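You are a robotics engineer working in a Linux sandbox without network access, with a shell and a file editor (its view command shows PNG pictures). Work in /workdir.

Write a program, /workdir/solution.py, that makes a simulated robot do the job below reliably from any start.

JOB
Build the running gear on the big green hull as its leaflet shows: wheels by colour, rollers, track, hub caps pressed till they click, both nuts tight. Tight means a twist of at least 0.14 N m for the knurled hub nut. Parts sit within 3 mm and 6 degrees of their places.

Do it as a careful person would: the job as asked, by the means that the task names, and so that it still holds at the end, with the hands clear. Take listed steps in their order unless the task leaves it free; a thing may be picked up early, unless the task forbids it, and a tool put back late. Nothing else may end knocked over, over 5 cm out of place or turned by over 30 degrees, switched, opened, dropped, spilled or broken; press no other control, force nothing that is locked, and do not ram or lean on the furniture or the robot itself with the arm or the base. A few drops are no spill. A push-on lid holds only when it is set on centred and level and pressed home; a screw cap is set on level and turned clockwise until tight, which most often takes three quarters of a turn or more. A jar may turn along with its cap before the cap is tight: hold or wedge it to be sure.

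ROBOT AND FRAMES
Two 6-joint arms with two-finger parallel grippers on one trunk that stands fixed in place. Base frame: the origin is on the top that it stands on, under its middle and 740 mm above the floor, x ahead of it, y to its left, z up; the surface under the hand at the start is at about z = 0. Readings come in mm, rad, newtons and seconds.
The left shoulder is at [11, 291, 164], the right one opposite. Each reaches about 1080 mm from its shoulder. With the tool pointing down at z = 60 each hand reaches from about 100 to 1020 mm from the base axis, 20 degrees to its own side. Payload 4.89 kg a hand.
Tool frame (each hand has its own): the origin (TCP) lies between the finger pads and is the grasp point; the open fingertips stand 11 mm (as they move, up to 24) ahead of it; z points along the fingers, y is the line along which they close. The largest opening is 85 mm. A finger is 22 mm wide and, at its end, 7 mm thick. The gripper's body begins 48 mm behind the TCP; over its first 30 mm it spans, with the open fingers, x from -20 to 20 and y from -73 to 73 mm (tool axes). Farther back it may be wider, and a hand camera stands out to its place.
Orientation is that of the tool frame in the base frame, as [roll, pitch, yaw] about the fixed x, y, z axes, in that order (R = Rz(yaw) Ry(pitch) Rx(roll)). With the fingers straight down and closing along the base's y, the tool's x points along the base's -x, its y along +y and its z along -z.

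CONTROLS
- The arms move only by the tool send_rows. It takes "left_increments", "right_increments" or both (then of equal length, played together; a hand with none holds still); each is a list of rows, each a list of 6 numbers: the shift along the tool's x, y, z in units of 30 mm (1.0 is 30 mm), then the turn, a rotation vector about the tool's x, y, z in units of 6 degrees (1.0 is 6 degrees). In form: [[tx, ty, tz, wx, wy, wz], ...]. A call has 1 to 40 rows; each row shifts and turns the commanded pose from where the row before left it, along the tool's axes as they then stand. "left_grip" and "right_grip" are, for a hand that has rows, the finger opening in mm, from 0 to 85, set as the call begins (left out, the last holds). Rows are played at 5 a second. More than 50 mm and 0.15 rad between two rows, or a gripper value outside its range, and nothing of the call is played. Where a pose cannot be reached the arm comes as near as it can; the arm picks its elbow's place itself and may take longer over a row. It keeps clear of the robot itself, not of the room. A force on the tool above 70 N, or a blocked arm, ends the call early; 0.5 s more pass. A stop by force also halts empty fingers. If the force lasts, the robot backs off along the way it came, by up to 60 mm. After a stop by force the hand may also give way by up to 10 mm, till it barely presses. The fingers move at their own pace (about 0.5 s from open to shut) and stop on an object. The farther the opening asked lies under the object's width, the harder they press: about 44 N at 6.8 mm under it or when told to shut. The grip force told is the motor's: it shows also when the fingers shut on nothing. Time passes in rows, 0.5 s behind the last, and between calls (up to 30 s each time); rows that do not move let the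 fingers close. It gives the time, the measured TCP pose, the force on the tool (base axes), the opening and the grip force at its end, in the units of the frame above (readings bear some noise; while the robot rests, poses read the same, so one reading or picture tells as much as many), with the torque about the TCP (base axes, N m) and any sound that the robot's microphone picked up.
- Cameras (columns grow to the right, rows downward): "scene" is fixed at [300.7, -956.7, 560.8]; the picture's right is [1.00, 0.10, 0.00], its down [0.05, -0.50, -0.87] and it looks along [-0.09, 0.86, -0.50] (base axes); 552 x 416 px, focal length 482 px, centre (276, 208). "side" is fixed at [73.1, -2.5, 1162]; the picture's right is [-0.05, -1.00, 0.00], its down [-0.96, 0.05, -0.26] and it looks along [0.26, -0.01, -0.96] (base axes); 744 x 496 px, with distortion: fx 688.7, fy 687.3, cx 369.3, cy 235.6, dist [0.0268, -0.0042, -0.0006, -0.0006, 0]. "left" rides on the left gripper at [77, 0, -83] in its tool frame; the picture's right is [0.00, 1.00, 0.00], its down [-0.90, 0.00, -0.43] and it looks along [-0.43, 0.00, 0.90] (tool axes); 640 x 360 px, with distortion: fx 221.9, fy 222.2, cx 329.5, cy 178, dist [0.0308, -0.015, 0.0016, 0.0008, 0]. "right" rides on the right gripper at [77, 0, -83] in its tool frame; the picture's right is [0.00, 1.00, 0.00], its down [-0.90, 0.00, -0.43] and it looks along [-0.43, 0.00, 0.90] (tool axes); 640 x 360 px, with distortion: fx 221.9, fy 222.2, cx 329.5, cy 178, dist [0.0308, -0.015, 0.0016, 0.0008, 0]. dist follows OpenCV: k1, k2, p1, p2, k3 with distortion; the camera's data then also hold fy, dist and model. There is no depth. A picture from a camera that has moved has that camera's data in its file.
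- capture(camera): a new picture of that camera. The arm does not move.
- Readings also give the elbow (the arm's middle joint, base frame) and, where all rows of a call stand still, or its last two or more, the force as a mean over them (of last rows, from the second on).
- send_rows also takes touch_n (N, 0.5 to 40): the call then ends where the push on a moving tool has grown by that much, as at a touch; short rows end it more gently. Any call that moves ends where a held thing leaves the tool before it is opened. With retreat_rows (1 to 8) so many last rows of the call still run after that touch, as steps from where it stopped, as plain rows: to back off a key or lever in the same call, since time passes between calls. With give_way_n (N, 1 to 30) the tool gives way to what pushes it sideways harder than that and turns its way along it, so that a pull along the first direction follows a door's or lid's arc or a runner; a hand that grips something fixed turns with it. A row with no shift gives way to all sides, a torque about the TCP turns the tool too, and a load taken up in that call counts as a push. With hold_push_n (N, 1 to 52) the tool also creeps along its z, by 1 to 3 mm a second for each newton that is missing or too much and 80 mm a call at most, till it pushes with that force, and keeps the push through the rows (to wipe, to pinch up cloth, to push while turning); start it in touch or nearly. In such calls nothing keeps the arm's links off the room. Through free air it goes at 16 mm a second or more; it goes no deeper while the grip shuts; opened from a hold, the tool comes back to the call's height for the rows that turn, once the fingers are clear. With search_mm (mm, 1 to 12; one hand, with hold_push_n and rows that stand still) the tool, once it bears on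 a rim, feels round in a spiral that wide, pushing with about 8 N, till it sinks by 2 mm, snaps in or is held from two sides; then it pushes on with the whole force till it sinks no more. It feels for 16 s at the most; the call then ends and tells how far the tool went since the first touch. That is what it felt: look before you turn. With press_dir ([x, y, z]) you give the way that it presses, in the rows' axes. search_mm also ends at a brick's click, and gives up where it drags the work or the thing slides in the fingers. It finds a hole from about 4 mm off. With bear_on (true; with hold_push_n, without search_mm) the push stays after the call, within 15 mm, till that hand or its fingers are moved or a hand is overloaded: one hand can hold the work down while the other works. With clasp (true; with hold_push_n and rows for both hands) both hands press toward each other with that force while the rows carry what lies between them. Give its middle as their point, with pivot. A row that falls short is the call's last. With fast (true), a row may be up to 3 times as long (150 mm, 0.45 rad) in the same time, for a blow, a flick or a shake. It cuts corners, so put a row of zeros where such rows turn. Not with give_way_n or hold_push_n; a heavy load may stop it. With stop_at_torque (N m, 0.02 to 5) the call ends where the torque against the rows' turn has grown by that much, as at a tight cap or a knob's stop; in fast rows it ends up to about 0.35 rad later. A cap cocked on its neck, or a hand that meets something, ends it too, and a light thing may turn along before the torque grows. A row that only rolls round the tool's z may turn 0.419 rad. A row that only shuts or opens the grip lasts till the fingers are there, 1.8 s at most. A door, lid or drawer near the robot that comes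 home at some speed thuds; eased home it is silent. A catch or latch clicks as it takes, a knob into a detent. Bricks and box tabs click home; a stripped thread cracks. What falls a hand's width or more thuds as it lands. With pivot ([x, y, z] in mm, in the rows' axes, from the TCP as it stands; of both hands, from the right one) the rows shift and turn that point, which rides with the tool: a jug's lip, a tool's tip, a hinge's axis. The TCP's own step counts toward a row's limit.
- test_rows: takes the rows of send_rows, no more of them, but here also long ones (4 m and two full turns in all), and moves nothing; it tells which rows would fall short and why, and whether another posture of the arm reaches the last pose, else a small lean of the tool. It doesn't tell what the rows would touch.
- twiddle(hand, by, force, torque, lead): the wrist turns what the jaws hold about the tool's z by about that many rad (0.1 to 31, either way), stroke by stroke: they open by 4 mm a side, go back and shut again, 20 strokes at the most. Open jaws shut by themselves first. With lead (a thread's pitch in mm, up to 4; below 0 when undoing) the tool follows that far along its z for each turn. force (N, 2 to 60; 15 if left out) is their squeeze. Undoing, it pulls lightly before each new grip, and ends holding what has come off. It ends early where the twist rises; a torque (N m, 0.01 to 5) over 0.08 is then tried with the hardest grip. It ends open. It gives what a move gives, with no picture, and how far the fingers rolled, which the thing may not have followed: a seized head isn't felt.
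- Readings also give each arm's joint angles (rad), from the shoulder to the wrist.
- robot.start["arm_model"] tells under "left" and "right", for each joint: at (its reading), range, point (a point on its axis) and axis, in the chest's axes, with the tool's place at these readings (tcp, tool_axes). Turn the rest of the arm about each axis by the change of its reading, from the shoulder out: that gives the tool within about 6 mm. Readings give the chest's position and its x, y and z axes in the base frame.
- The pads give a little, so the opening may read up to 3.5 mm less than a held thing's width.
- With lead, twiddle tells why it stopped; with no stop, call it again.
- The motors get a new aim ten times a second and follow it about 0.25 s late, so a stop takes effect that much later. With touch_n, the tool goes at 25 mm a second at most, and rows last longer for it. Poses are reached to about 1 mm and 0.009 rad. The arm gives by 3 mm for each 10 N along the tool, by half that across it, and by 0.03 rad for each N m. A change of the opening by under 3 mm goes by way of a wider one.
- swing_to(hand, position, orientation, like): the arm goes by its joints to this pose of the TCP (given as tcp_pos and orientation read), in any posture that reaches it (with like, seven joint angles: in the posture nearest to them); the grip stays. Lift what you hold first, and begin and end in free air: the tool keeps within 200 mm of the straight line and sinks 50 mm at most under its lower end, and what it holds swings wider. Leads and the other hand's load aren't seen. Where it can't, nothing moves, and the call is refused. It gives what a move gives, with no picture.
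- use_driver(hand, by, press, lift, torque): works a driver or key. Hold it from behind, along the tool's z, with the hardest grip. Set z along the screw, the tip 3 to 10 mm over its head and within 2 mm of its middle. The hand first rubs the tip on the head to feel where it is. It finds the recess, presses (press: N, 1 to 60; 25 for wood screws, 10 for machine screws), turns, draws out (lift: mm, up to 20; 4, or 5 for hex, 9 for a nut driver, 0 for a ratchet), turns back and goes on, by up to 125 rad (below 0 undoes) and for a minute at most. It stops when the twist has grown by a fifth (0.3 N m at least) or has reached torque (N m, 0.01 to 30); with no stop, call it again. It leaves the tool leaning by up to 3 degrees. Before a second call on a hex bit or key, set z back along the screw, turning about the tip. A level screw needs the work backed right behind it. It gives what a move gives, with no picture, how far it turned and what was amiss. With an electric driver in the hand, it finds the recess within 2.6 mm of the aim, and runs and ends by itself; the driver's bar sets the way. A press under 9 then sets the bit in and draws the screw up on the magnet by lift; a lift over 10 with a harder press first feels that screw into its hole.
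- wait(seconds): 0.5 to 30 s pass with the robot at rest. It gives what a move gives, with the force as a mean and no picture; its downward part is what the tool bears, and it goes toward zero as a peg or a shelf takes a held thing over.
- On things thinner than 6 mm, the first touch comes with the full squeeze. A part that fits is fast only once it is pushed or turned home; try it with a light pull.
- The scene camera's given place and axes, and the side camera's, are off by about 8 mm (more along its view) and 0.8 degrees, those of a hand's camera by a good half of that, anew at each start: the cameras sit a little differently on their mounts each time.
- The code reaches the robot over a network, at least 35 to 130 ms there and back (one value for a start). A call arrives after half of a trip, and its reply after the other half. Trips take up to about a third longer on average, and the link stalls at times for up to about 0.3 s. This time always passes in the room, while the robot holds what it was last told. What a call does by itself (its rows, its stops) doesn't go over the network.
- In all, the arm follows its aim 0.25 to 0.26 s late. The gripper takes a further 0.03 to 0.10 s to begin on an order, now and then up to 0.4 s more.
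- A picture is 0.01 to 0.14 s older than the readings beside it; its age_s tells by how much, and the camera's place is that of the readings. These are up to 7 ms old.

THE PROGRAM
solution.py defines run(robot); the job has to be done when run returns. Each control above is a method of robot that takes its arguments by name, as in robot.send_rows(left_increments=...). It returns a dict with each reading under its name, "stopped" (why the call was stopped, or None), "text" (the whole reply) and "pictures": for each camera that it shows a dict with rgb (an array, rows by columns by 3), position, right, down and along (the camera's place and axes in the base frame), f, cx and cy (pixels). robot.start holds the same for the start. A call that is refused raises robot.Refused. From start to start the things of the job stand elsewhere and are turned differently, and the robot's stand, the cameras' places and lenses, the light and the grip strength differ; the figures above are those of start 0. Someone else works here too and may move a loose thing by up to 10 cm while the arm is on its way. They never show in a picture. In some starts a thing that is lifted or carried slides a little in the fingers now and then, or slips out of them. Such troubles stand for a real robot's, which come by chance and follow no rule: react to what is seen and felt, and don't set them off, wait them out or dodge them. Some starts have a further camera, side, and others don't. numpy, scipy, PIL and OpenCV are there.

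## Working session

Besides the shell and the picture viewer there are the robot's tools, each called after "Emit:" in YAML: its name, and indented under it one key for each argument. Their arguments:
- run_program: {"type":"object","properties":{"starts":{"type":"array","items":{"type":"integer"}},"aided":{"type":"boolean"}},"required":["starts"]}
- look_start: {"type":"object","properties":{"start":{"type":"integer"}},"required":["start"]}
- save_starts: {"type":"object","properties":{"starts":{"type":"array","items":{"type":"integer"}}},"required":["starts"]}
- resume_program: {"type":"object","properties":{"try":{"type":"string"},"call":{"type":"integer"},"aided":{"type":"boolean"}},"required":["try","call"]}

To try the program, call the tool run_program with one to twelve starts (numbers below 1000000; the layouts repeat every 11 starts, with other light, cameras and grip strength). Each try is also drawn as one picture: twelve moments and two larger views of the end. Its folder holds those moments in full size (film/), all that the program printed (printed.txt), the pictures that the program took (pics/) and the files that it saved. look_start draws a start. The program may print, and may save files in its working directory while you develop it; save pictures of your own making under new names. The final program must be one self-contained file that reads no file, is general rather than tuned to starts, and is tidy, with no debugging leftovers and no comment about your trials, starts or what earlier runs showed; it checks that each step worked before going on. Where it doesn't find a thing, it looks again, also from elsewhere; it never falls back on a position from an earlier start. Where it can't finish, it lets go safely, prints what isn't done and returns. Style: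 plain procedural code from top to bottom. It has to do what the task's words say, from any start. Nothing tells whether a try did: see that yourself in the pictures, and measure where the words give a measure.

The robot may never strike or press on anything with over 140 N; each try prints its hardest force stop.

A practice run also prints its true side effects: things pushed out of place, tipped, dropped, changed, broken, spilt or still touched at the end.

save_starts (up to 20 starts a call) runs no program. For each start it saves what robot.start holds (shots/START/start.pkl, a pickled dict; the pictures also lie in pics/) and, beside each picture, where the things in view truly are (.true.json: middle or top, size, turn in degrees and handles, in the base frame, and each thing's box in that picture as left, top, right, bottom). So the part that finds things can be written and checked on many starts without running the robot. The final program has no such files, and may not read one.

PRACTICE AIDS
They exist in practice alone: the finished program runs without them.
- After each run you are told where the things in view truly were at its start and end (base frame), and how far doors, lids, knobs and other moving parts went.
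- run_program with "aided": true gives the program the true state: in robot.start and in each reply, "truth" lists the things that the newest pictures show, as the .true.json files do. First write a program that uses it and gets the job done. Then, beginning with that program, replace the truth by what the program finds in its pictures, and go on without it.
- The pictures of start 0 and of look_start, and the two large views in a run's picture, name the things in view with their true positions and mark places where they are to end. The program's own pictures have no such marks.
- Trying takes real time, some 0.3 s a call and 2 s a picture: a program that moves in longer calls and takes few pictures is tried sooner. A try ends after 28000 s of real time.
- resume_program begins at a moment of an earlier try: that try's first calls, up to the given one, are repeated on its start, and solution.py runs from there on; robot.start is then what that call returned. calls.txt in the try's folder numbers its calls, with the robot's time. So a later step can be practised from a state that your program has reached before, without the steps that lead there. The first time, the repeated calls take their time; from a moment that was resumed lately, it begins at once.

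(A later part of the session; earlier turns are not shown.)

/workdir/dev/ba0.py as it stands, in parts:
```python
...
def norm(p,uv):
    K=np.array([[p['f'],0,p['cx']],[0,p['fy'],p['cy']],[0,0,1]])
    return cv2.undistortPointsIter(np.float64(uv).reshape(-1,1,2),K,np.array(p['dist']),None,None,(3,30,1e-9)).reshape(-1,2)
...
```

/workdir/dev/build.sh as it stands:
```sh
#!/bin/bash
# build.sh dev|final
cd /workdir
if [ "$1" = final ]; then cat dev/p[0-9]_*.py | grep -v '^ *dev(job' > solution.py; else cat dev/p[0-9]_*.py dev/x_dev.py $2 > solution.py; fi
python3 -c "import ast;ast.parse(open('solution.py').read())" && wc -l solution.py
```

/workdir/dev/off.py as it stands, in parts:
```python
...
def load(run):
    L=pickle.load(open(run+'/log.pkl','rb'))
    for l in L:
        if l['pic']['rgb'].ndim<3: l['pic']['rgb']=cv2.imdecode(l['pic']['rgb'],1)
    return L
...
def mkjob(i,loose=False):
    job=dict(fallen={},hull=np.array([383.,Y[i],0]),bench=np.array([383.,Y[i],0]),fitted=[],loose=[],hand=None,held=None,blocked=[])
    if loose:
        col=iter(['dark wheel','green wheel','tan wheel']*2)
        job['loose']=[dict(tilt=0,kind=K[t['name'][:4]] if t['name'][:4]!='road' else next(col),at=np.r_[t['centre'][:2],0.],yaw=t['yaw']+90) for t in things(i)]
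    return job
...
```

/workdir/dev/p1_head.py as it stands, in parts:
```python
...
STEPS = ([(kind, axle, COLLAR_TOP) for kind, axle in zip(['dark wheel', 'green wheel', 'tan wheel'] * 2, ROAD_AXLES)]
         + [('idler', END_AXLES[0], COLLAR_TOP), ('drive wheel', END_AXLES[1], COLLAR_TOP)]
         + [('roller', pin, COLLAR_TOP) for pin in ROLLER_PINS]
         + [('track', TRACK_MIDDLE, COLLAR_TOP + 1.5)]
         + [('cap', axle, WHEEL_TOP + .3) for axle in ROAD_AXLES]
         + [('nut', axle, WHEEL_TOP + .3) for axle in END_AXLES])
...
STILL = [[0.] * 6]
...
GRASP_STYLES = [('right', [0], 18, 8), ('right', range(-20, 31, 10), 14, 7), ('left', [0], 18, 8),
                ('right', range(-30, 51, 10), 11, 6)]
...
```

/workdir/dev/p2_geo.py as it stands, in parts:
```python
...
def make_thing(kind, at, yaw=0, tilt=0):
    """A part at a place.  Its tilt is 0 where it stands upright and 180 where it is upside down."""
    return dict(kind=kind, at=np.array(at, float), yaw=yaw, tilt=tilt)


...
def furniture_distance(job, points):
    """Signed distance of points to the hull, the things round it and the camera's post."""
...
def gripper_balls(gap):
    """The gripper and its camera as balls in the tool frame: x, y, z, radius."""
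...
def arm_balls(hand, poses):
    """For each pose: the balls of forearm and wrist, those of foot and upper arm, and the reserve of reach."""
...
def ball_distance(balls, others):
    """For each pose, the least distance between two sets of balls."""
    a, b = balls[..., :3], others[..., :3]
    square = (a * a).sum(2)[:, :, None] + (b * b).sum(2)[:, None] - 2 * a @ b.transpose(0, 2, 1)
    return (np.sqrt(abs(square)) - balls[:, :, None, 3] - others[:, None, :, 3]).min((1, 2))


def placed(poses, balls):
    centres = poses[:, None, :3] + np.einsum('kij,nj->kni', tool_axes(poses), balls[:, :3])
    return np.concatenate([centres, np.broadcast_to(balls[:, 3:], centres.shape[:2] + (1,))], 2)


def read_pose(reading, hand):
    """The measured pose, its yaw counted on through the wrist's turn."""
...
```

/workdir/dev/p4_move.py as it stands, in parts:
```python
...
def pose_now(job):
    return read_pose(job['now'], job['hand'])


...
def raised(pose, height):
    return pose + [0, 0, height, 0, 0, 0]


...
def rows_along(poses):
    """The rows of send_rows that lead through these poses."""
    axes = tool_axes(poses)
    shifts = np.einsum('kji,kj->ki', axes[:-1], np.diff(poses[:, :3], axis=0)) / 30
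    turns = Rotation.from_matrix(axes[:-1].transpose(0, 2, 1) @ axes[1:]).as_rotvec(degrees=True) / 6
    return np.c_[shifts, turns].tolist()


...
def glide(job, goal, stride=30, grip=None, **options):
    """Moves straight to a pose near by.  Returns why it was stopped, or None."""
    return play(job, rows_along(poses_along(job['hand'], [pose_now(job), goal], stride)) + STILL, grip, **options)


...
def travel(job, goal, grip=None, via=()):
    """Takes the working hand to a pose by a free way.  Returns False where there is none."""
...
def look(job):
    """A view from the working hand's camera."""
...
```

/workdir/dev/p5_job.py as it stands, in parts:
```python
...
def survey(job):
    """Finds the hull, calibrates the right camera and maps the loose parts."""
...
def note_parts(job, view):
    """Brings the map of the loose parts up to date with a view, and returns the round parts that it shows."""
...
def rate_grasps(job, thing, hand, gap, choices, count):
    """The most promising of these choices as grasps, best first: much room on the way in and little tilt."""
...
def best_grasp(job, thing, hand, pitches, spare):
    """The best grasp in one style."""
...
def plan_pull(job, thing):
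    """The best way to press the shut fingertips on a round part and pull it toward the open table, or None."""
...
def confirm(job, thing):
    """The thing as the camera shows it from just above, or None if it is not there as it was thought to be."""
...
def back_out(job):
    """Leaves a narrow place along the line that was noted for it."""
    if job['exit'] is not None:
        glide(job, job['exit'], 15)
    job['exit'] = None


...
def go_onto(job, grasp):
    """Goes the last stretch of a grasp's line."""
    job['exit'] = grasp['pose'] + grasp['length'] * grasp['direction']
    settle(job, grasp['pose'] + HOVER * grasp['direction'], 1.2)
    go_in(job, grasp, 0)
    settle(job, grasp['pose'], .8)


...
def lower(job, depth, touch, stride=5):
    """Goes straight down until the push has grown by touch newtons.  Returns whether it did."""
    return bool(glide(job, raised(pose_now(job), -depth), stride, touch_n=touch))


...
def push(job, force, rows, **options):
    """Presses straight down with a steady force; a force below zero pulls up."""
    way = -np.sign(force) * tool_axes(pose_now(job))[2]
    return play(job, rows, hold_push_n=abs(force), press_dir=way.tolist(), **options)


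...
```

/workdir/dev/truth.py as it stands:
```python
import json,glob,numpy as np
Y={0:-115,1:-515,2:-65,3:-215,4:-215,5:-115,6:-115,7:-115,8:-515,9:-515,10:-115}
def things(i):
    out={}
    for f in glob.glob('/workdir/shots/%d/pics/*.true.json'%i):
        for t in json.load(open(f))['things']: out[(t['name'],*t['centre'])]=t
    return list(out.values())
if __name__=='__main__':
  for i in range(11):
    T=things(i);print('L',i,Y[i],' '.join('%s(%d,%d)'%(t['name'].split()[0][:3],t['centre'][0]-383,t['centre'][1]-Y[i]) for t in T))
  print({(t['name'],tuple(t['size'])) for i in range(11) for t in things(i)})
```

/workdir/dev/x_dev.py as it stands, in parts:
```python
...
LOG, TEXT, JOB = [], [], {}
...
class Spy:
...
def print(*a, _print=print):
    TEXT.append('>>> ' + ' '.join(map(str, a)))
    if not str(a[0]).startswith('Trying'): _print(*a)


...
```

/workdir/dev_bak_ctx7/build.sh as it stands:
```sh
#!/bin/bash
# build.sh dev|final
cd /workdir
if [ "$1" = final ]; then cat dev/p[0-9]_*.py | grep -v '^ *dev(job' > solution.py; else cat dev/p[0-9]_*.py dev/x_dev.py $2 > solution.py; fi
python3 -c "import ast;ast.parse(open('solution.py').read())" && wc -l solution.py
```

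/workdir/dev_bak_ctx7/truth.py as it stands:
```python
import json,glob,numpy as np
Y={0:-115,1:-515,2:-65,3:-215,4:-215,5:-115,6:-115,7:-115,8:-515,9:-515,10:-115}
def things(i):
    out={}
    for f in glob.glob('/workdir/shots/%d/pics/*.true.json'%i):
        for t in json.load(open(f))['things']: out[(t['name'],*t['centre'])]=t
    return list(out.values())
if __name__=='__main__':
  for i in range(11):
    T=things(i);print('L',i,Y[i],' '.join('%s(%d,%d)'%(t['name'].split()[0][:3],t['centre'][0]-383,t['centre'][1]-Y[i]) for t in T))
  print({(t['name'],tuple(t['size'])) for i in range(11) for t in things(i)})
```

View /tmp/a.png

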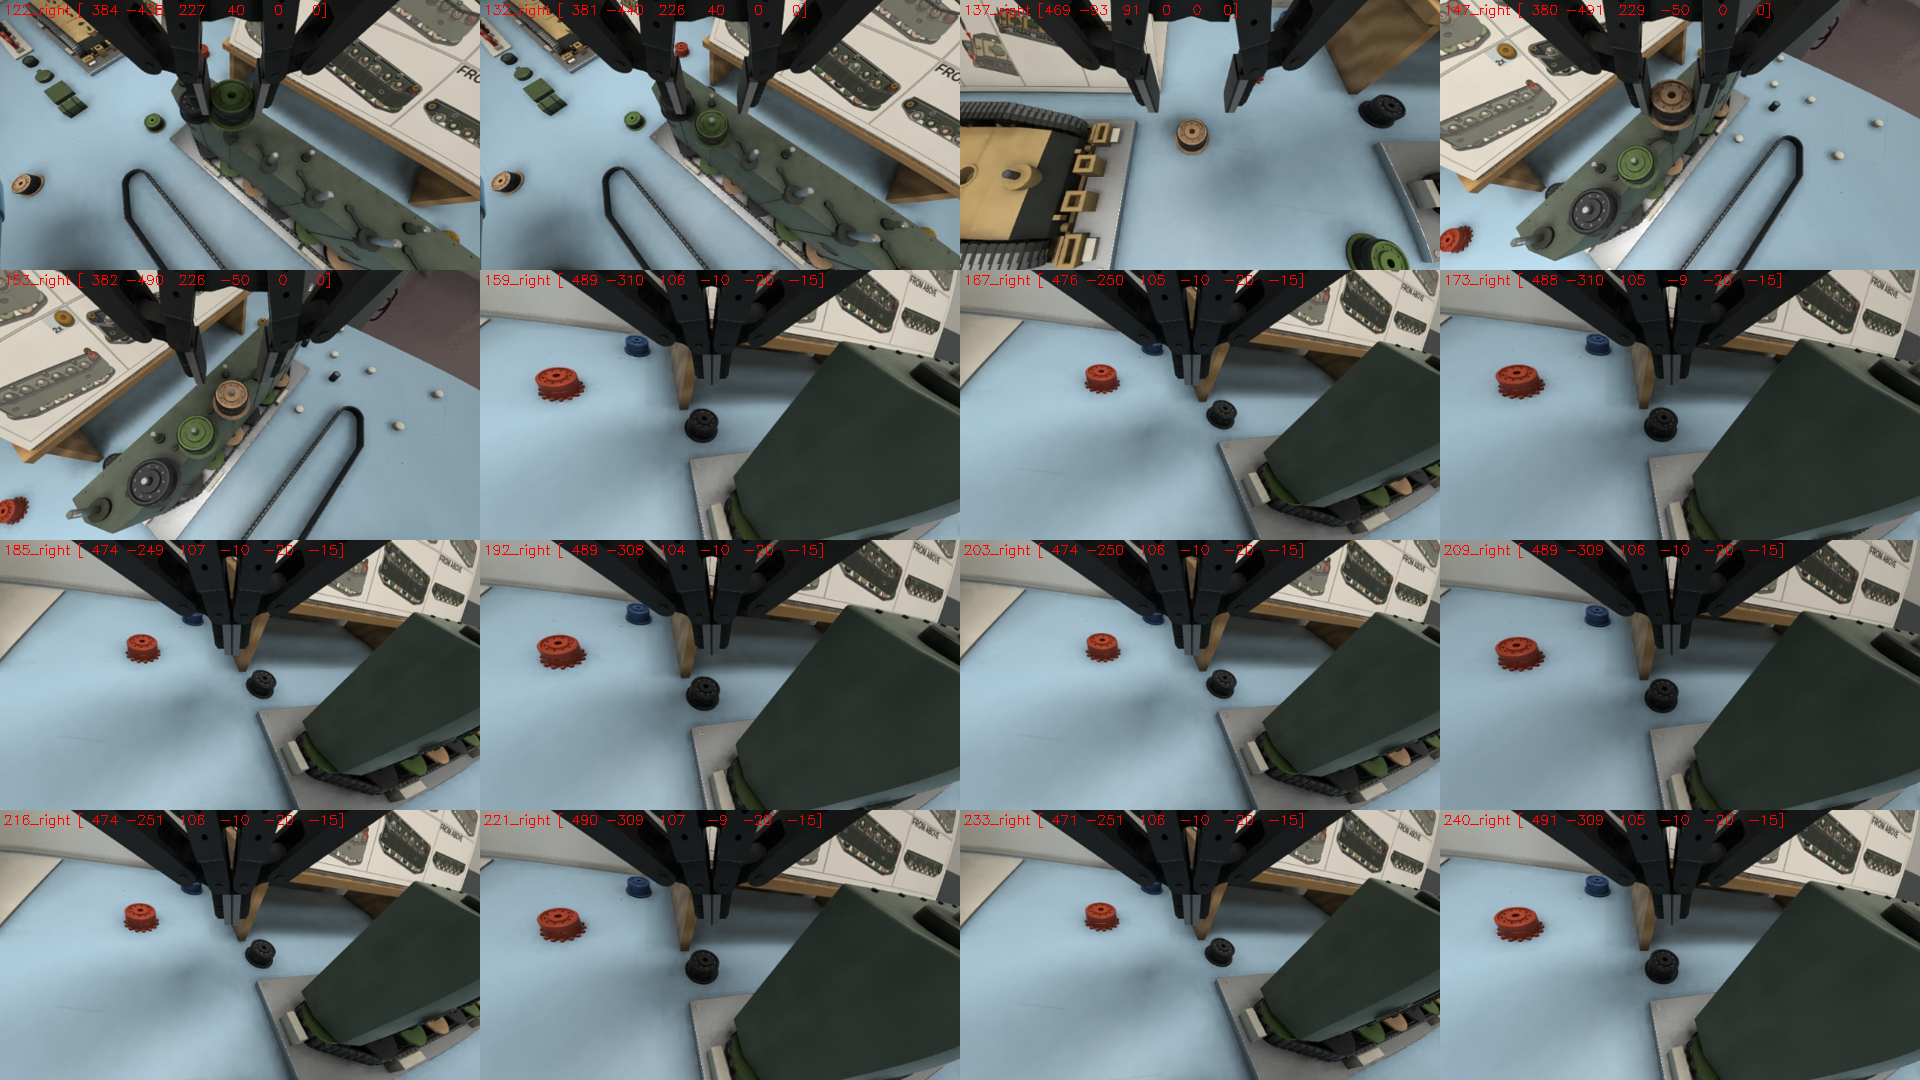

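```bash
cd /workdir; cat > dev/t90.py <<'E'
exec(open('/workdir/dev/off.py').read())
job=mkjob(9); job['hull']=job['bench']=np.array([383.5,-515,0]); job['fitted']=STEPS[:3]; job['hand']=None
P=lambda k,x,y:dict(make_thing(k,[x,y,0]),match=.9,range=100,names=[k])
job['loose']=[P('dark wheel',505,-326),P('green wheel',353,-252),P('idler',678,-252),P('drive wheel',573,-177),P('tan wheel',128,-181)]
th=job['loose'][0]
for st in GRASP_STYLES+[('left',range(-30,51,10),11,6),('right',range(-60,81,10),11,6),('left',range(-60,81,10),11,6)]:
    g=best_grasp(job,th,*st[:3]); print(st,g['choice'],round(g['room'],1))
p=plan_pull(job,th); print(p['hand'],p['choice'],p['room'],p['pull'],p['gain'])
E
python3 dev/t90.py; grep -h pulled runs/020_*/log.txt runs/017_*/log.txt | cut -c1-140 | head -20
```

```text
('right', [0], 18, 8) [-160.    0.    0.    0.    0.    0.    0.] -11.8
('right', range(-20, 31, 10), 14, 7) [-30. -10.   0.   0.   0.   0.   0.] 0.7
('left', [0], 18, 8) [-160.    0.    0.    0.    0.    0.    0.] -11.8
('right', range(-30, 51, 10), 11, 6) [-30. -10.   0.   0.   0.   0.   0.] 0.7
('left', range(-30, 51, 10), 11, 6) [-30. -10.   0.   0.   0.   0.   0.] 0.7
('right', range(-60, 81, 10), 11, 6) [-30. -10.   0.   0.   0.   0.   0.] 0.7
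('left', range(-60, 81, 10), 11, 6) [-30. -10.   0.   0.   0.   0.   0.] 0.7
right [-10. -20. -15.   0.   0.   0.   0.] 11.554153442949225 [-15.53  57.96   0.     0.     0.     0.  ] 19.45231176289734
c515 t893 19  pulled F[1.0, 0.9, 2.4] M[0.03, 0.02, 0.0] g0.2 pull=[-25.9 -96.6] went=[-25.5 -96.7  -7.6] 
c320 t456 10  pulled F[0.6, -0.6, 5.3] M[0.04, 0.02, 0.0] g0.0 pull=[-23.3 -86.9] went=[-22.5 -87.5  -5.7] 
c491 t724 17  pulled F[0.7, -0.9, 3.8] M[-0.19, -0.28, 0.0] g0.0 pull=[112.6 -65. ] went=[110.5 -65.1 -12.4] 
c199 t292 6  pulled F[0.8, -0.8, 2.9] M[-0.05, -0.03, 0.02] g0.0 pull=[-130.    0.] went=[-131.3    1.    -3.8] 
c147 t205 3  pulled F[0.5, -0.7, 3.1] M[-0.07, -0.04, 0.01] g0.0 pull=[-18.1  67.6] went=[-17.9  67.6  -6.9] 
c309 t436 10  pulled F[0.2, -0.8, 4.2] M[0.0, 0.01, 0.01] g0.1 pull=[-40.  -69.3] went=[-40.6 -69.   -5.7] 
c152 t229 3  pulled F[0.3, -0.3, 2.9] M[-0.06, 0.0, -0.01] g0.0 pull=[  0. 110.] went=[ -0.3 109.9  -7.2] 
c216 t334 5  pulled F[0.2, 0.8, 4.1] M[0.05, 0.02, 0.01] g0.3 pull=[ 23.3 -86.9] went=[ 21.6 -87.9  -4.8] 
c365 t555 10  pulled F[0.3, 0.3, -1.0] M[-0.04, 0.0, -0.01] g0.1 pull=[  -0. -110.] went=[  -0.6 -111.8  -11.7] 
c380 t600 10  pulled F[-0.2, 0.9, 4.0] M[0.05, 0.0, 0.04] g0.1 pull=[ -0. -60.] went=[ -0.5 -59.8  -5.8] 
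c523 t863 19  pulled F[-0.2, 0.3, 0.4] M[0.0, 0.01, -0.01] g0.0 pull=[-25.9 -96.6] went=[-24.3 -98.   -8.3] 
c134 t204 3  pulled F[-0.5, -0.2, 0.2] M[0.04, -0.02, -0.01] g0.0 pull=[-23.3  86.9] went=[-22.8  87.8  -7. ] 
c194 t303 5  pulled F[0.0, 0.2, 3.6] M[0.09, 0.0, -0.02] g0.0 pull=[ 23.3 -86.9] went=[ 23.9 -86.8  -4.9] 
c324 t509 10  pulled F[0.0, 1.2, 0.8] M[0.01, -0.01, -0.02] g0.0 pull=[  -0. -110.] went=[   0.1 -110.8  -11.8] 
c338 t556 10  pulled F[-1.1, -0.2, 0.3] M[-0.01, -0.04, 0.01] g0.0 pull=[ -0. -60.] went=[  0.4 -58.8  -6.7] 
c506 t875 19  pulled F[1.4, 1.5, 3.6] M[0.03, -0.02, 0.02] g0.1 pull=[-25.9 -96.6] went=[-25.6 -97.6  -8.4] 
c226 t318 6  pulled F[0.1, 0.8, 2.3] M[-0.07, -0.04, 0.0] g0.0 pull=[-110.    0.] went=[-109.5    0.2   -4.5] 
c265 t394 6  pulled F[1.1, -0.6, 2.8] M[-0.01, -0.03, 0.0] g0.0 pull=[-125.6   33.6] went=[-126.7   33.7   -4.6] 
c360 t551 10  pulled F[-1.4, -0.2, 4.1] M[0.05, 0.0, 0.03] g0.1 pull=[-23.3 -86.9] went=[-24.4 -87.6  -5.7] 
c584 t885 17  pulled F[0.8, -0.9, 3.9] M[-0.2, -0.28, 0.0] g0.0 pull=[112.6 -65. ] went=[111.8 -65.4 -12.4] 
```

```bash
cd /workdir; cat > dev/e11.py <<'E'


def run(robot):
    job = dict(robot=Spy(robot), now=robot.start, hand='right', heard='', mounts={}, hull=None, bench=None, fitted=STEPS[:3], loose=[], fallen={}, held=None, exit=None, blocked=[])
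    JOB.update(n=0, t0=robot.start['time'], real={}); out = open('probe.txt', 'w')
    def P(*a): out.write(' '.join(map(str, a)) + '\n'); out.flush()
    def st(tag): P('  ', tag, pose_now(job), job['now']['right_ft_force'], job['now']['right_moment'], job['now']['stopped'] and job['now']['stopped'][:40])
    try:
        glide(job, raised(pose_now(job), 100))
        survey(job)
        for force in (3, 6, 10):
            th = [t for t in job['loose'] if t['kind'] == 'dark wheel'][0]; P('wheel', th['at'], 'force', force)
            press = plan_pull(job, th); P(press['choice'], press['room'], press['pull'], press['pose'])
            travel(job, press['pose'] + press['length'] * press['direction'], 0)
            seen = confirm(job, th); P('seen', seen and seen['at'])
            checked = rate_grasps(job, seen, 'right', 0, press['choice'][None], 1)[0]
            go_onto(job, checked); st('onto'); lower(job, 9, 3, 2); st('touch'); JOB['tag'] = 'touch'; look(job)
            pull = press['pull'] / np.linalg.norm(press['pull']) * 5
            for k in range(4):
                push(job, force, rows_along(np.array([pose_now(job), pose_now(job) + pull])) + STILL); st('pull'); JOB['tag'] = 'pull'; look(job)
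            glide(job, raised(pose_now(job), 12), 5); job['exit'] = pose_now(job) + 60 * press['direction']; back_out(job)
            job['loose'] = [t for t in job['loose'] if t['kind'] != 'dark wheel']; note_parts(job, look(job))
        P([t['at'] for t in job['loose'] if t['kind'] == 'dark wheel'])
    except Exception:
        P(traceback.format_exc())
    out.close(); pickle.dump(LOG, open('log.pkl', 'wb')); pickle.dump(JOB.get('calls'), open('calls.pkl', 'wb')); open('log.txt', 'w').write('\n'.join(TEXT) + '\n')
E
dev/build.sh dev dev/e11.py
```

```text
1894 solution.py
```

Emit:
resume_program:
  try: "026_start75"
  call: 131
  aided: true

```text
start 75: the program ran to its end; ended at 348 s after 123 calls; force stops 0; side effects: none; picture: runs/027_start75/film.png
truly, at the start (base frame, mm): road wheel middle [336.0, -140.0, 10.0], turned 16.0 degrees; road wheel middle [268.0, -224.0, 10.0], turned -109.0 degrees; road wheel middle [470.0, -93.0, 10.0], turned 40.0 degrees; road wheel middle [504.0, -232.0, 10.0], turned -105.0 degrees; road wheel middle [353.0, -252.0, 10.0], turned -1.0 degrees; road wheel middle [128.0, -181.0, 10.0], turned 34.0 degrees; idler wheel middle [678.0, -252.0, 10.0], turned -51.0 degrees; toothed drive wheel middle [573.0, -177.0, 10.0], turned -75.0 degrees; return roller middle [295.0, -741.0, 10.0], turned 135.0 degrees; return roller middle [395.0, -790.0, 10.0], turned -100.0 degrees; return roller middle [448.0, -864.0, 10.0], turned 138.0 degrees; moulded track middle [231.0, -496.0, 9.0], turned -94.0 degrees; hub cap middle [148.0, -715.0, 6.0], turned 65.0 degrees; hub cap middle [238.0, -813.0, 6.0], turned -54.0 degrees; hub cap middle [104.0, -843.0, 6.0], turned 95.0 degrees; hub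 cap middle [314.0, -624.0, 6.0], turned 41.0 degrees
truly, at the end (base frame, mm): road wheel middle [384.0, -387.0, 162.0], turned 36.0 degrees; road wheel middle [384.0, -438.0, 162.0], turned -70.0 degrees; road wheel middle [384.0, -489.0, 162.0], turned -8.0 degrees; road wheel middle [505.0, -326.0, 10.0], turned -110.0 degrees; road wheel middle [353.0, -252.0, 10.0], turned -1.0 degrees; road wheel middle [128.0, -181.0, 10.0], turned 34.0 degrees; idler wheel middle [678.0, -252.0, 10.0], turned -51.0 degrees; toothed drive wheel middle [573.0, -177.0, 10.0], turned -75.0 degrees; return roller middle [295.0, -741.0, 10.0], turned 135.0 degrees; return roller middle [395.0, -790.0, 10.0], turned -100.0 degrees; return roller middle [448.0, -864.0, 10.0], turned 138.0 degrees; moulded track middle [231.0, -496.0, 9.0], turned -94.0 degrees; hub cap middle [148.0, -715.0, 6.0], turned 65.0 degrees; hub cap middle [238.0, -813.0, 6.0], turned -54.0 degrees; hub cap middle [104.0, -843.0, 6.0], turned 95.0 degrees; hub cap middle [314.0, -624.0, 6.0], turned 41.0 degrees
```

```bash
cd /workdir; cut -c1-170 runs/027_start75/probe.txt; python3 - <<'E'
exec(open('/workdir/dev/off.py').read())
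L=[l for l in load('/workdir/runs/027_start75') if l['tag'] in('touch','pull')]
ims=[cv2.resize(l['pic']['rgb'][::-1,::-1,::-1][60:240,200:420].copy(),None,fx=1.7,fy=1.7,interpolation=2) for l in L]
ims=[np.uint8(255*(a/255)**.55) for a in ims]
while len(ims)%5: ims.append(0*ims[0])
cv2.imwrite('/tmp/a.png',np.vstack([np.hstack(ims[i:i+5]) for i in range(0,len(ims),5)]))
E
```

```text
wheel [ 505.4 -326.4    0. ] force 3
[-10. -20. -15.   0.   0.   0.   0.] 11.554153442949225 [-15.5  58.    0.    0.    0.    0. ] [ 507.  -327.2   51.   -10.   -20.   -15. ]
seen [ 505.8 -326.7    0. ]
   onto [ 507.8 -327.8   51.6  -10.1  -20.   -15.2] [0.7, 1.2, 0.4] [0.02, 0.05, -0.01] None
   touch [ 507.3 -327.5   63.2  -10.3  -21.   -15. ] [-0.1, 0.6, -0.7] [0.0, -0.02, -0.03] stopped in row 5 (right hand): the arm w
   pull [ 506.1 -322.7   60.7  -10.3  -20.9  -15. ] [0.9, 0.1, 0.0] [0.01, 0.0, -0.01] None
   pull [ 504.6 -317.7   59.   -10.3  -20.9  -15. ] [-0.2, 0.2, 0.2] [-0.02, 0.01, 0.02] None
   pull [ 503.  -312.9   57.4  -10.3  -20.9  -15. ] [0.0, -0.3, -0.2] [0.01, 0.03, 0.0] None
   pull [ 502.1 -307.7   55.   -10.3  -20.9  -15. ] [0.4, 0.4, -0.5] [-0.03, -0.02, 0.01] None
wheel [ 505.5 -326.7    0. ] force 6
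[-10. -20. -15.   0.   0.   0.   0.] 11.554153442949225 [-15.5  58.    0.    0.    0.    0. ] [ 507.1 -327.4   51.   -10.   -20.   -15. ]
seen [ 505.7 -326.9    0. ]
   onto [ 507.7 -327.7   51.    -9.8  -19.8  -15. ] [0.0, 0.6, -0.4] [0.02, -0.01, 0.02] None
   touch [ 507.7 -327.1   62.5  -10.   -20.8  -14.8] [0.3, -0.1, -0.9] [0.01, 0.02, 0.0] stopped in row 5 (right hand): the arm w
   pull [ 506.5 -322.5   58.9  -10.   -20.8  -14.8] [0.1, -0.5, 0.0] [-0.01, 0.01, 0.01] None
   pull [ 505.  -317.9   54.6  -10.   -20.8  -14.8] [-0.3, 0.7, 0.2] [0.0, 0.02, 0.03] None
   pull [ 503.7 -312.6   50.4  -10.   -20.8  -14.8] [-0.2, -0.4, -0.5] [0.01, -0.01, 0.0] None
   pull [ 503.1 -307.4   47.7  -10.   -21.   -14.8] [-0.5, -0.3, -0.1] [-0.02, 0.01, -0.04] None
wheel [ 505.1 -326.5    0. ] force 10
[-10. -20. -15.   0.   0.   0.   0.] 11.554153442949225 [-15.5  58.    0.    0.    0.    0. ] [ 506.7 -327.3   51.   -10.   -20.   -15. ]
seen [ 505.8 -326.8    0. ]
   onto [ 507.6 -328.    51.7  -10.   -20.   -14.9] [-0.9, -0.3, 0.3] [0.02, -0.01, 0.0] None
   touch [ 506.6 -327.5   62.6  -10.2  -20.9  -14.6] [0.6, 0.3, -0.4] [-0.01, -0.01, -0.02] stopped in row 5 (right hand): the arm w
   pull [ 505.5 -322.8   56.4  -10.2  -20.9  -14.7] [-1.0, -0.3, 0.3] [0.01, 0.0, 0.01] None
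   pull [ 504.7 -317.9   49.6  -10.3  -21.   -14.7] [-0.6, 0.7, -0.4] [-0.01, 0.0, -0.01] None
   pull [ 500.5 -310.7   61.1  -10.3  -21.9  -14.5] [1.0, -0.6, 0.0] [0.01, 0.01, -0.04] stopped in row 2 (right hand): the arm w
   pull [ 499.7 -305.9   53.9  -10.4  -21.9  -14.5] [-0.1, 0.2, -0.4] [0.0, 0.01, 0.0] None
[array([ 505.6, -326.6,    0. ])]
```

View /tmp/a.png

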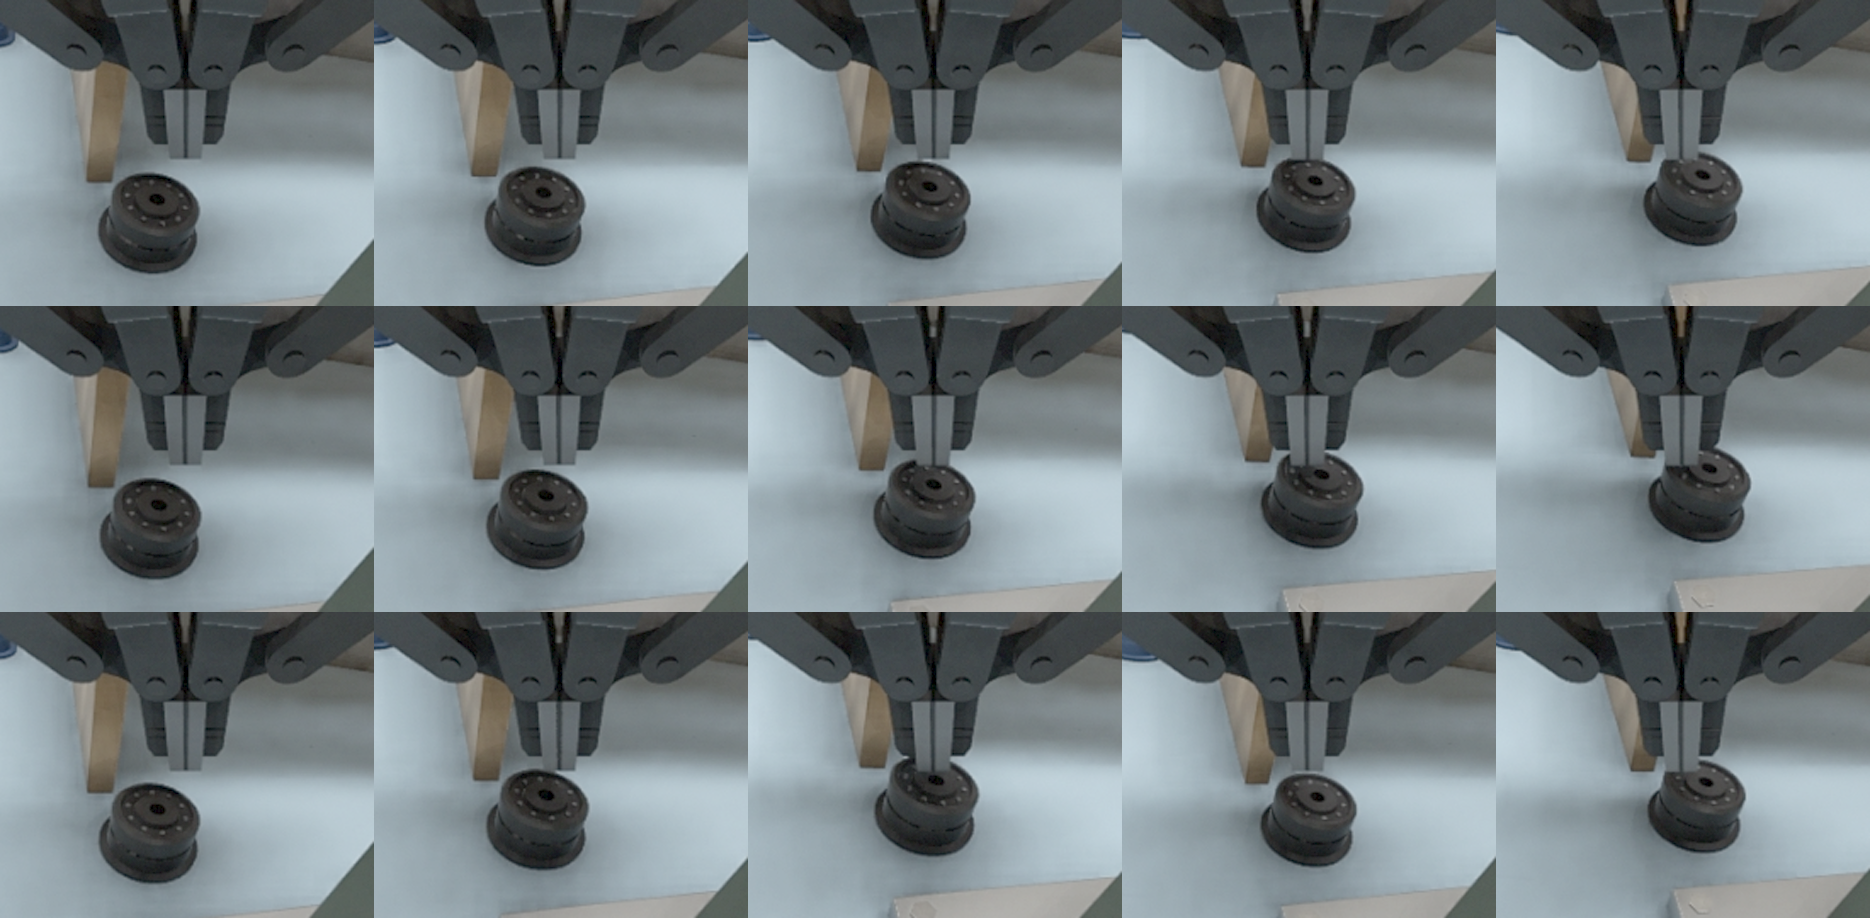

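```bash
cd /workdir; python3 - <<'E'
import pickle
C=pickle.load(open('/workdir/runs/027_start75/calls.pkl','rb'))
for n,name,k,r in C:
    if r['stopped'] and 'as was asked' not in r['stopped']: print(n,r['stopped'][:400]); print(r['right_joint angles'],r['right_elbow'],r['right_tcp_pos']); last=r; break
E
cat > dev/t91.py <<'E'
exec(open('/workdir/dev/off.py').read())
job=mkjob(9); job['hull']=job['bench']=np.array([383.5,-515,0]); job['fitted']=STEPS[:3]; job['hand']=None
for z in (51,45,40):
    p=np.array([[507.5,-327.5,z,-10,-20,-15]]); o,i,r=arm_balls('right',p)
    d=furniture_distance(job,o[0,:,:3])-o[0,:,3]; print(z,r,d.round(0)); 
print(o[0].round()); print(i[0].round())
print(ball_distance(np.concatenate([placed(p,gripper_balls(0)),o],1)[:,:-12],i))
g=placed(p,gripper_balls(0)); 
print('fore-gripper',ball_distance(g,o[:,-9:]))
E
python3 dev/t91.py
```

```text
68 stopped in row 5 (right hand): the arm was blocked (forearm on something outside); the commanded pose is now the measured one
[0.091, 0.188, 0.0, 2.374, 2.847, 1.92, 0.269] [137.6, -406.4, 581.6] [507.3, -327.5, 63.2]
51 [52.38] [123.  97.  77.  75.  86.  45.  46.  50.  51.  98. 146. 195. 243. 292. 341. 360. 354.]
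45 [52.38] [118.  92.  73.  70.  81.  39.  40.  44.  45.  93. 141. 190. 238. 287. 336. 362. 356.]
40 [52.38] [113.  88.  70.  66.  77.  34.  35.  39.  40.  88. 137. 185. 234. 283. 332. 364. 357.]
[[ 432. -243.  285.   46.]
 [ 440. -252.  260.   46.]
 [ 317. -263.  225.   46.]
 [ 359. -259.  237.   46.]
 [ 401. -255.  249.   46.]
 [ 358. -419.  233.   51.]
 [ 353. -362.  233.   51.]
 [ 348. -305.  233.   51.]
 [ 355. -387.  233.   45.]
 [ 331. -389.  276.   45.]
 [ 307. -391.  319.   45.]
 [ 284. -393.  361.   45.]
 [ 260. -395.  404.   45.]
 [ 236. -397.  447.   45.]
 [ 213. -399.  490.   45.]
 [ 189. -402.  533.   45.]
 [ 165. -404.  576.   45.]]
[[  60. -420.   30.   85.]
 [  60. -420.   90.   85.]
 [  60. -420.  164.   64.]
 [  56. -369.  164.   64.]
 [  51. -318.  164.   64.]
 [  47. -268.  164.   64.]
 [  48. -283.  164.   50.]
 [  61. -281.  215.   50.]
 [  74. -280.  267.   50.]
 [  87. -279.  318.   50.]
 [ 101. -278.  370.   50.]
 [ 114. -277.  421.   50.]
 [ 127. -276.  473.   50.]
 [ 140. -274.  524.   50.]
 [ 154. -273.  576.   50.]
 [ 165. -404.  576.   62.]
 [ 159. -331.  576.   62.]
 [ 152. -258.  576.   62.]]
[150.63]
fore-gripper [71.98]
```

```bash
cd /workdir; for s in 74 78 73 80; do echo "== $s"; awk '{d=$2-p; p=$2; if($4=="twiddle") printf "%s:%.0f ", $1, d}' runs/026_start$s/calls.txt; echo; done; grep -h -o 'the arm was blocked ([^)]*)' runs/0[12]*/log.txt | sort | uniq -c; grep -l 'blocked' runs/0[12]*/log.txt; grep -h -i 'above 70\|force on the tool\|over 70' runs/0[12]*/log.txt | cut -c1-160 | head; cat > dev/t92.py <<'E'
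exec(open('/workdir/dev/off.py').read())
C=pickle.load(open('/workdir/runs/027_start75/calls.pkl','rb'))
for n,name,k,r in C[::6]:
    p=read_pose(r,'right'); o,i,_=arm_balls('right',p[None]); print(p.round(), np.array(r['right_elbow']), i[0,-3:,:3].round().tolist())
E
python3 dev/t92.py | head -12; python3 -c "
import pickle,glob
s=pickle.load(open(glob.glob('/workdir/shots/*/start.pkl')[0],'rb')); m=s['arm_model']['right']; print(m)" | cut -c1-1800
```

```text
== 74
504:60 505:70 538:59 539:62 
== 78
521:61 522:66 563:61 564:62 
== 73
519:59 520:62 550:60 551:62 
== 80
545:70 546:53 597:59 598:64 
      4 the arm was blocked (forearm on something outside)
      2 the arm was blocked (hand on something outside)
runs/013_start26/log.txt
runs/027_start75/log.txt
c94   ! stopped in row 4 (right hand): the force on the tool changed by as much as was asked; the commanded pose now lies on the row's line, as far along as the
c114   ! stopped in row 3 (right hand): the force on the tool changed by as much as was asked; the commanded pose now lies on the row's line, as far along as th
c142   ! stopped in row 3 (right hand): the force on the tool changed by as much as was asked; the commanded pose now lies on the row's line, as far along as th
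c165   ! stopped in row 4 (right hand): the force on the tool changed by as much as was asked; the commanded pose now lies on the row's line, as far along as th
c189   ! stopped in row 9 (right hand): the force on the tool changed by as much as was asked; the commanded pose now lies on the row's line, as far along as th
c211   ! stopped in row 8 (right hand): the force on the tool changed by as much as was asked; the commanded pose now lies on the row's line, as far along as th
c220   ! stopped in row 3 (right hand): the force on the tool changed by as much as was asked; the commanded pose now lies on the row's line, as far along as th
c264   ! stopped in row 9 (right hand): the force on the tool changed by as much as was asked; the commanded pose now lies on the row's line, as far along as th
c286   ! stopped in row 9 (right hand): the force on the tool changed by as much as was asked; the commanded pose now lies on the row's line, as far along as th
c308   ! stopped in row 6 (right hand): the force on the tool changed by as much as was asked; the commanded pose now lies on the row's line, as far along as th
[ 382. -490.  330.  -50.   -0.    0.] [ -90.  -301.9  541.9] [[-89.0, -302.0, 544.0], [-46.0, -243.0, 544.0], [-3.0, -184.0, 544.0]]
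[ 427. -516.  279.  -35.  -10.   -0.] [ -77.6 -315.   551. ] [[-79.0, -314.0, 552.0], [-36.0, -254.0, 552.0], [6.0, -194.0, 552.0]]
[ 448. -651.  220.    0.   10.    0.] [  61.7 -415.4  589.1] [[62.0, -412.0, 589.0], [113.0, -359.0, 589.0], [163.0, -307.0, 589.0]]
[ 326. -518.  298.   -0.   20.    0.] [ -55.8 -324.1  558.7] [[-55.0, -323.0, 562.0], [-11.0, -265.0, 562.0], [34.0, -207.0, 562.0]]
[ 491. -309.  106.  -10.  -20.  -15.] [  79.6 -408.9  590.1] [[82.0, -410.0, 588.0], [71.0, -338.0, 588.0], [61.0, -265.0, 588.0]]
[ 506. -323.   61.  -10.  -21.  -15.] [ 140.7 -400.7  580.3] [[141.0, -404.0, 581.0], [134.0, -332.0, 581.0], [126.0, -259.0, 581.0]]
[ 487. -305.  117.  -10.  -20.  -15.] [  69.7 -412.1  591.6] [[68.0, -412.0, 589.0], [57.0, -339.0, 589.0], [46.0, -267.0, 589.0]]
[ 508. -328.   51.  -10.  -20.  -15.] [ 151.4 -406.9  579.5] [[152.0, -405.0, 579.0], [146.0, -332.0, 579.0], [139.0, -259.0, 579.0]]
[ 504. -313.   50.  -10.  -21.  -15.] [ 153.2 -401.   580.2] [[153.0, -401.0, 578.0], [144.0, -329.0, 578.0], [134.0, -256.0, 578.0]]
[ 508. -327.   51.  -10.  -20.  -15.] [ 154.1 -403.   577.2] [[153.0, -404.0, 578.0], [146.0, -332.0, 578.0], [140.0, -259.0, 578.0]]
[ 500. -306.   54.  -10.  -22.  -15.] [ 147.7 -399.   577.5] [[148.0, -400.0, 579.0], [138.0, -328.0, 579.0], [127.0, -255.0, 579.0]]
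{'at': [-1.26379, 0.11118, 0.0, 1.40639, 1.51756, 1.5708, -1.26379], 'range': [[-2.96706, 2.96706], [-1.65806, 1.95477], [0.0, 0.0], [0.03491, 2.86234], [-1.15192, 4.76475], [-2.96706, 2.96706], [-3.05433, 3.05433]], 'point': [[60.0, -420.0, 0.0], [191.5, -378.3, 0.0], [191.5, -378.3, 0.0], [80.9, -462.8, 422.4], [199.2, -835.9, 443.3], [320.3, -797.6, 443.3], [350.5, -892.9, 343.3]], 'axis': [[0.0, 0.0, 1.0], [0.9532, 0.3023, 0.0], [0.0, 0.0, 0.0], [0.9532, 0.3023, 0.0], [-0.9532, -0.3023, 0.0], [-0.3023, 0.9532, -0.0001], [0.0001, -0.0001, -1.0]], 'slides': [False, False, False, False, False, False, False], 'tcp': [350.5, -892.9, 201.3], 'tool_axes': [[-1.0, 0.0, -0.0001], [0.0, 1.0, -0.0001], [0.0001, -0.0001, -1.0]]}
```

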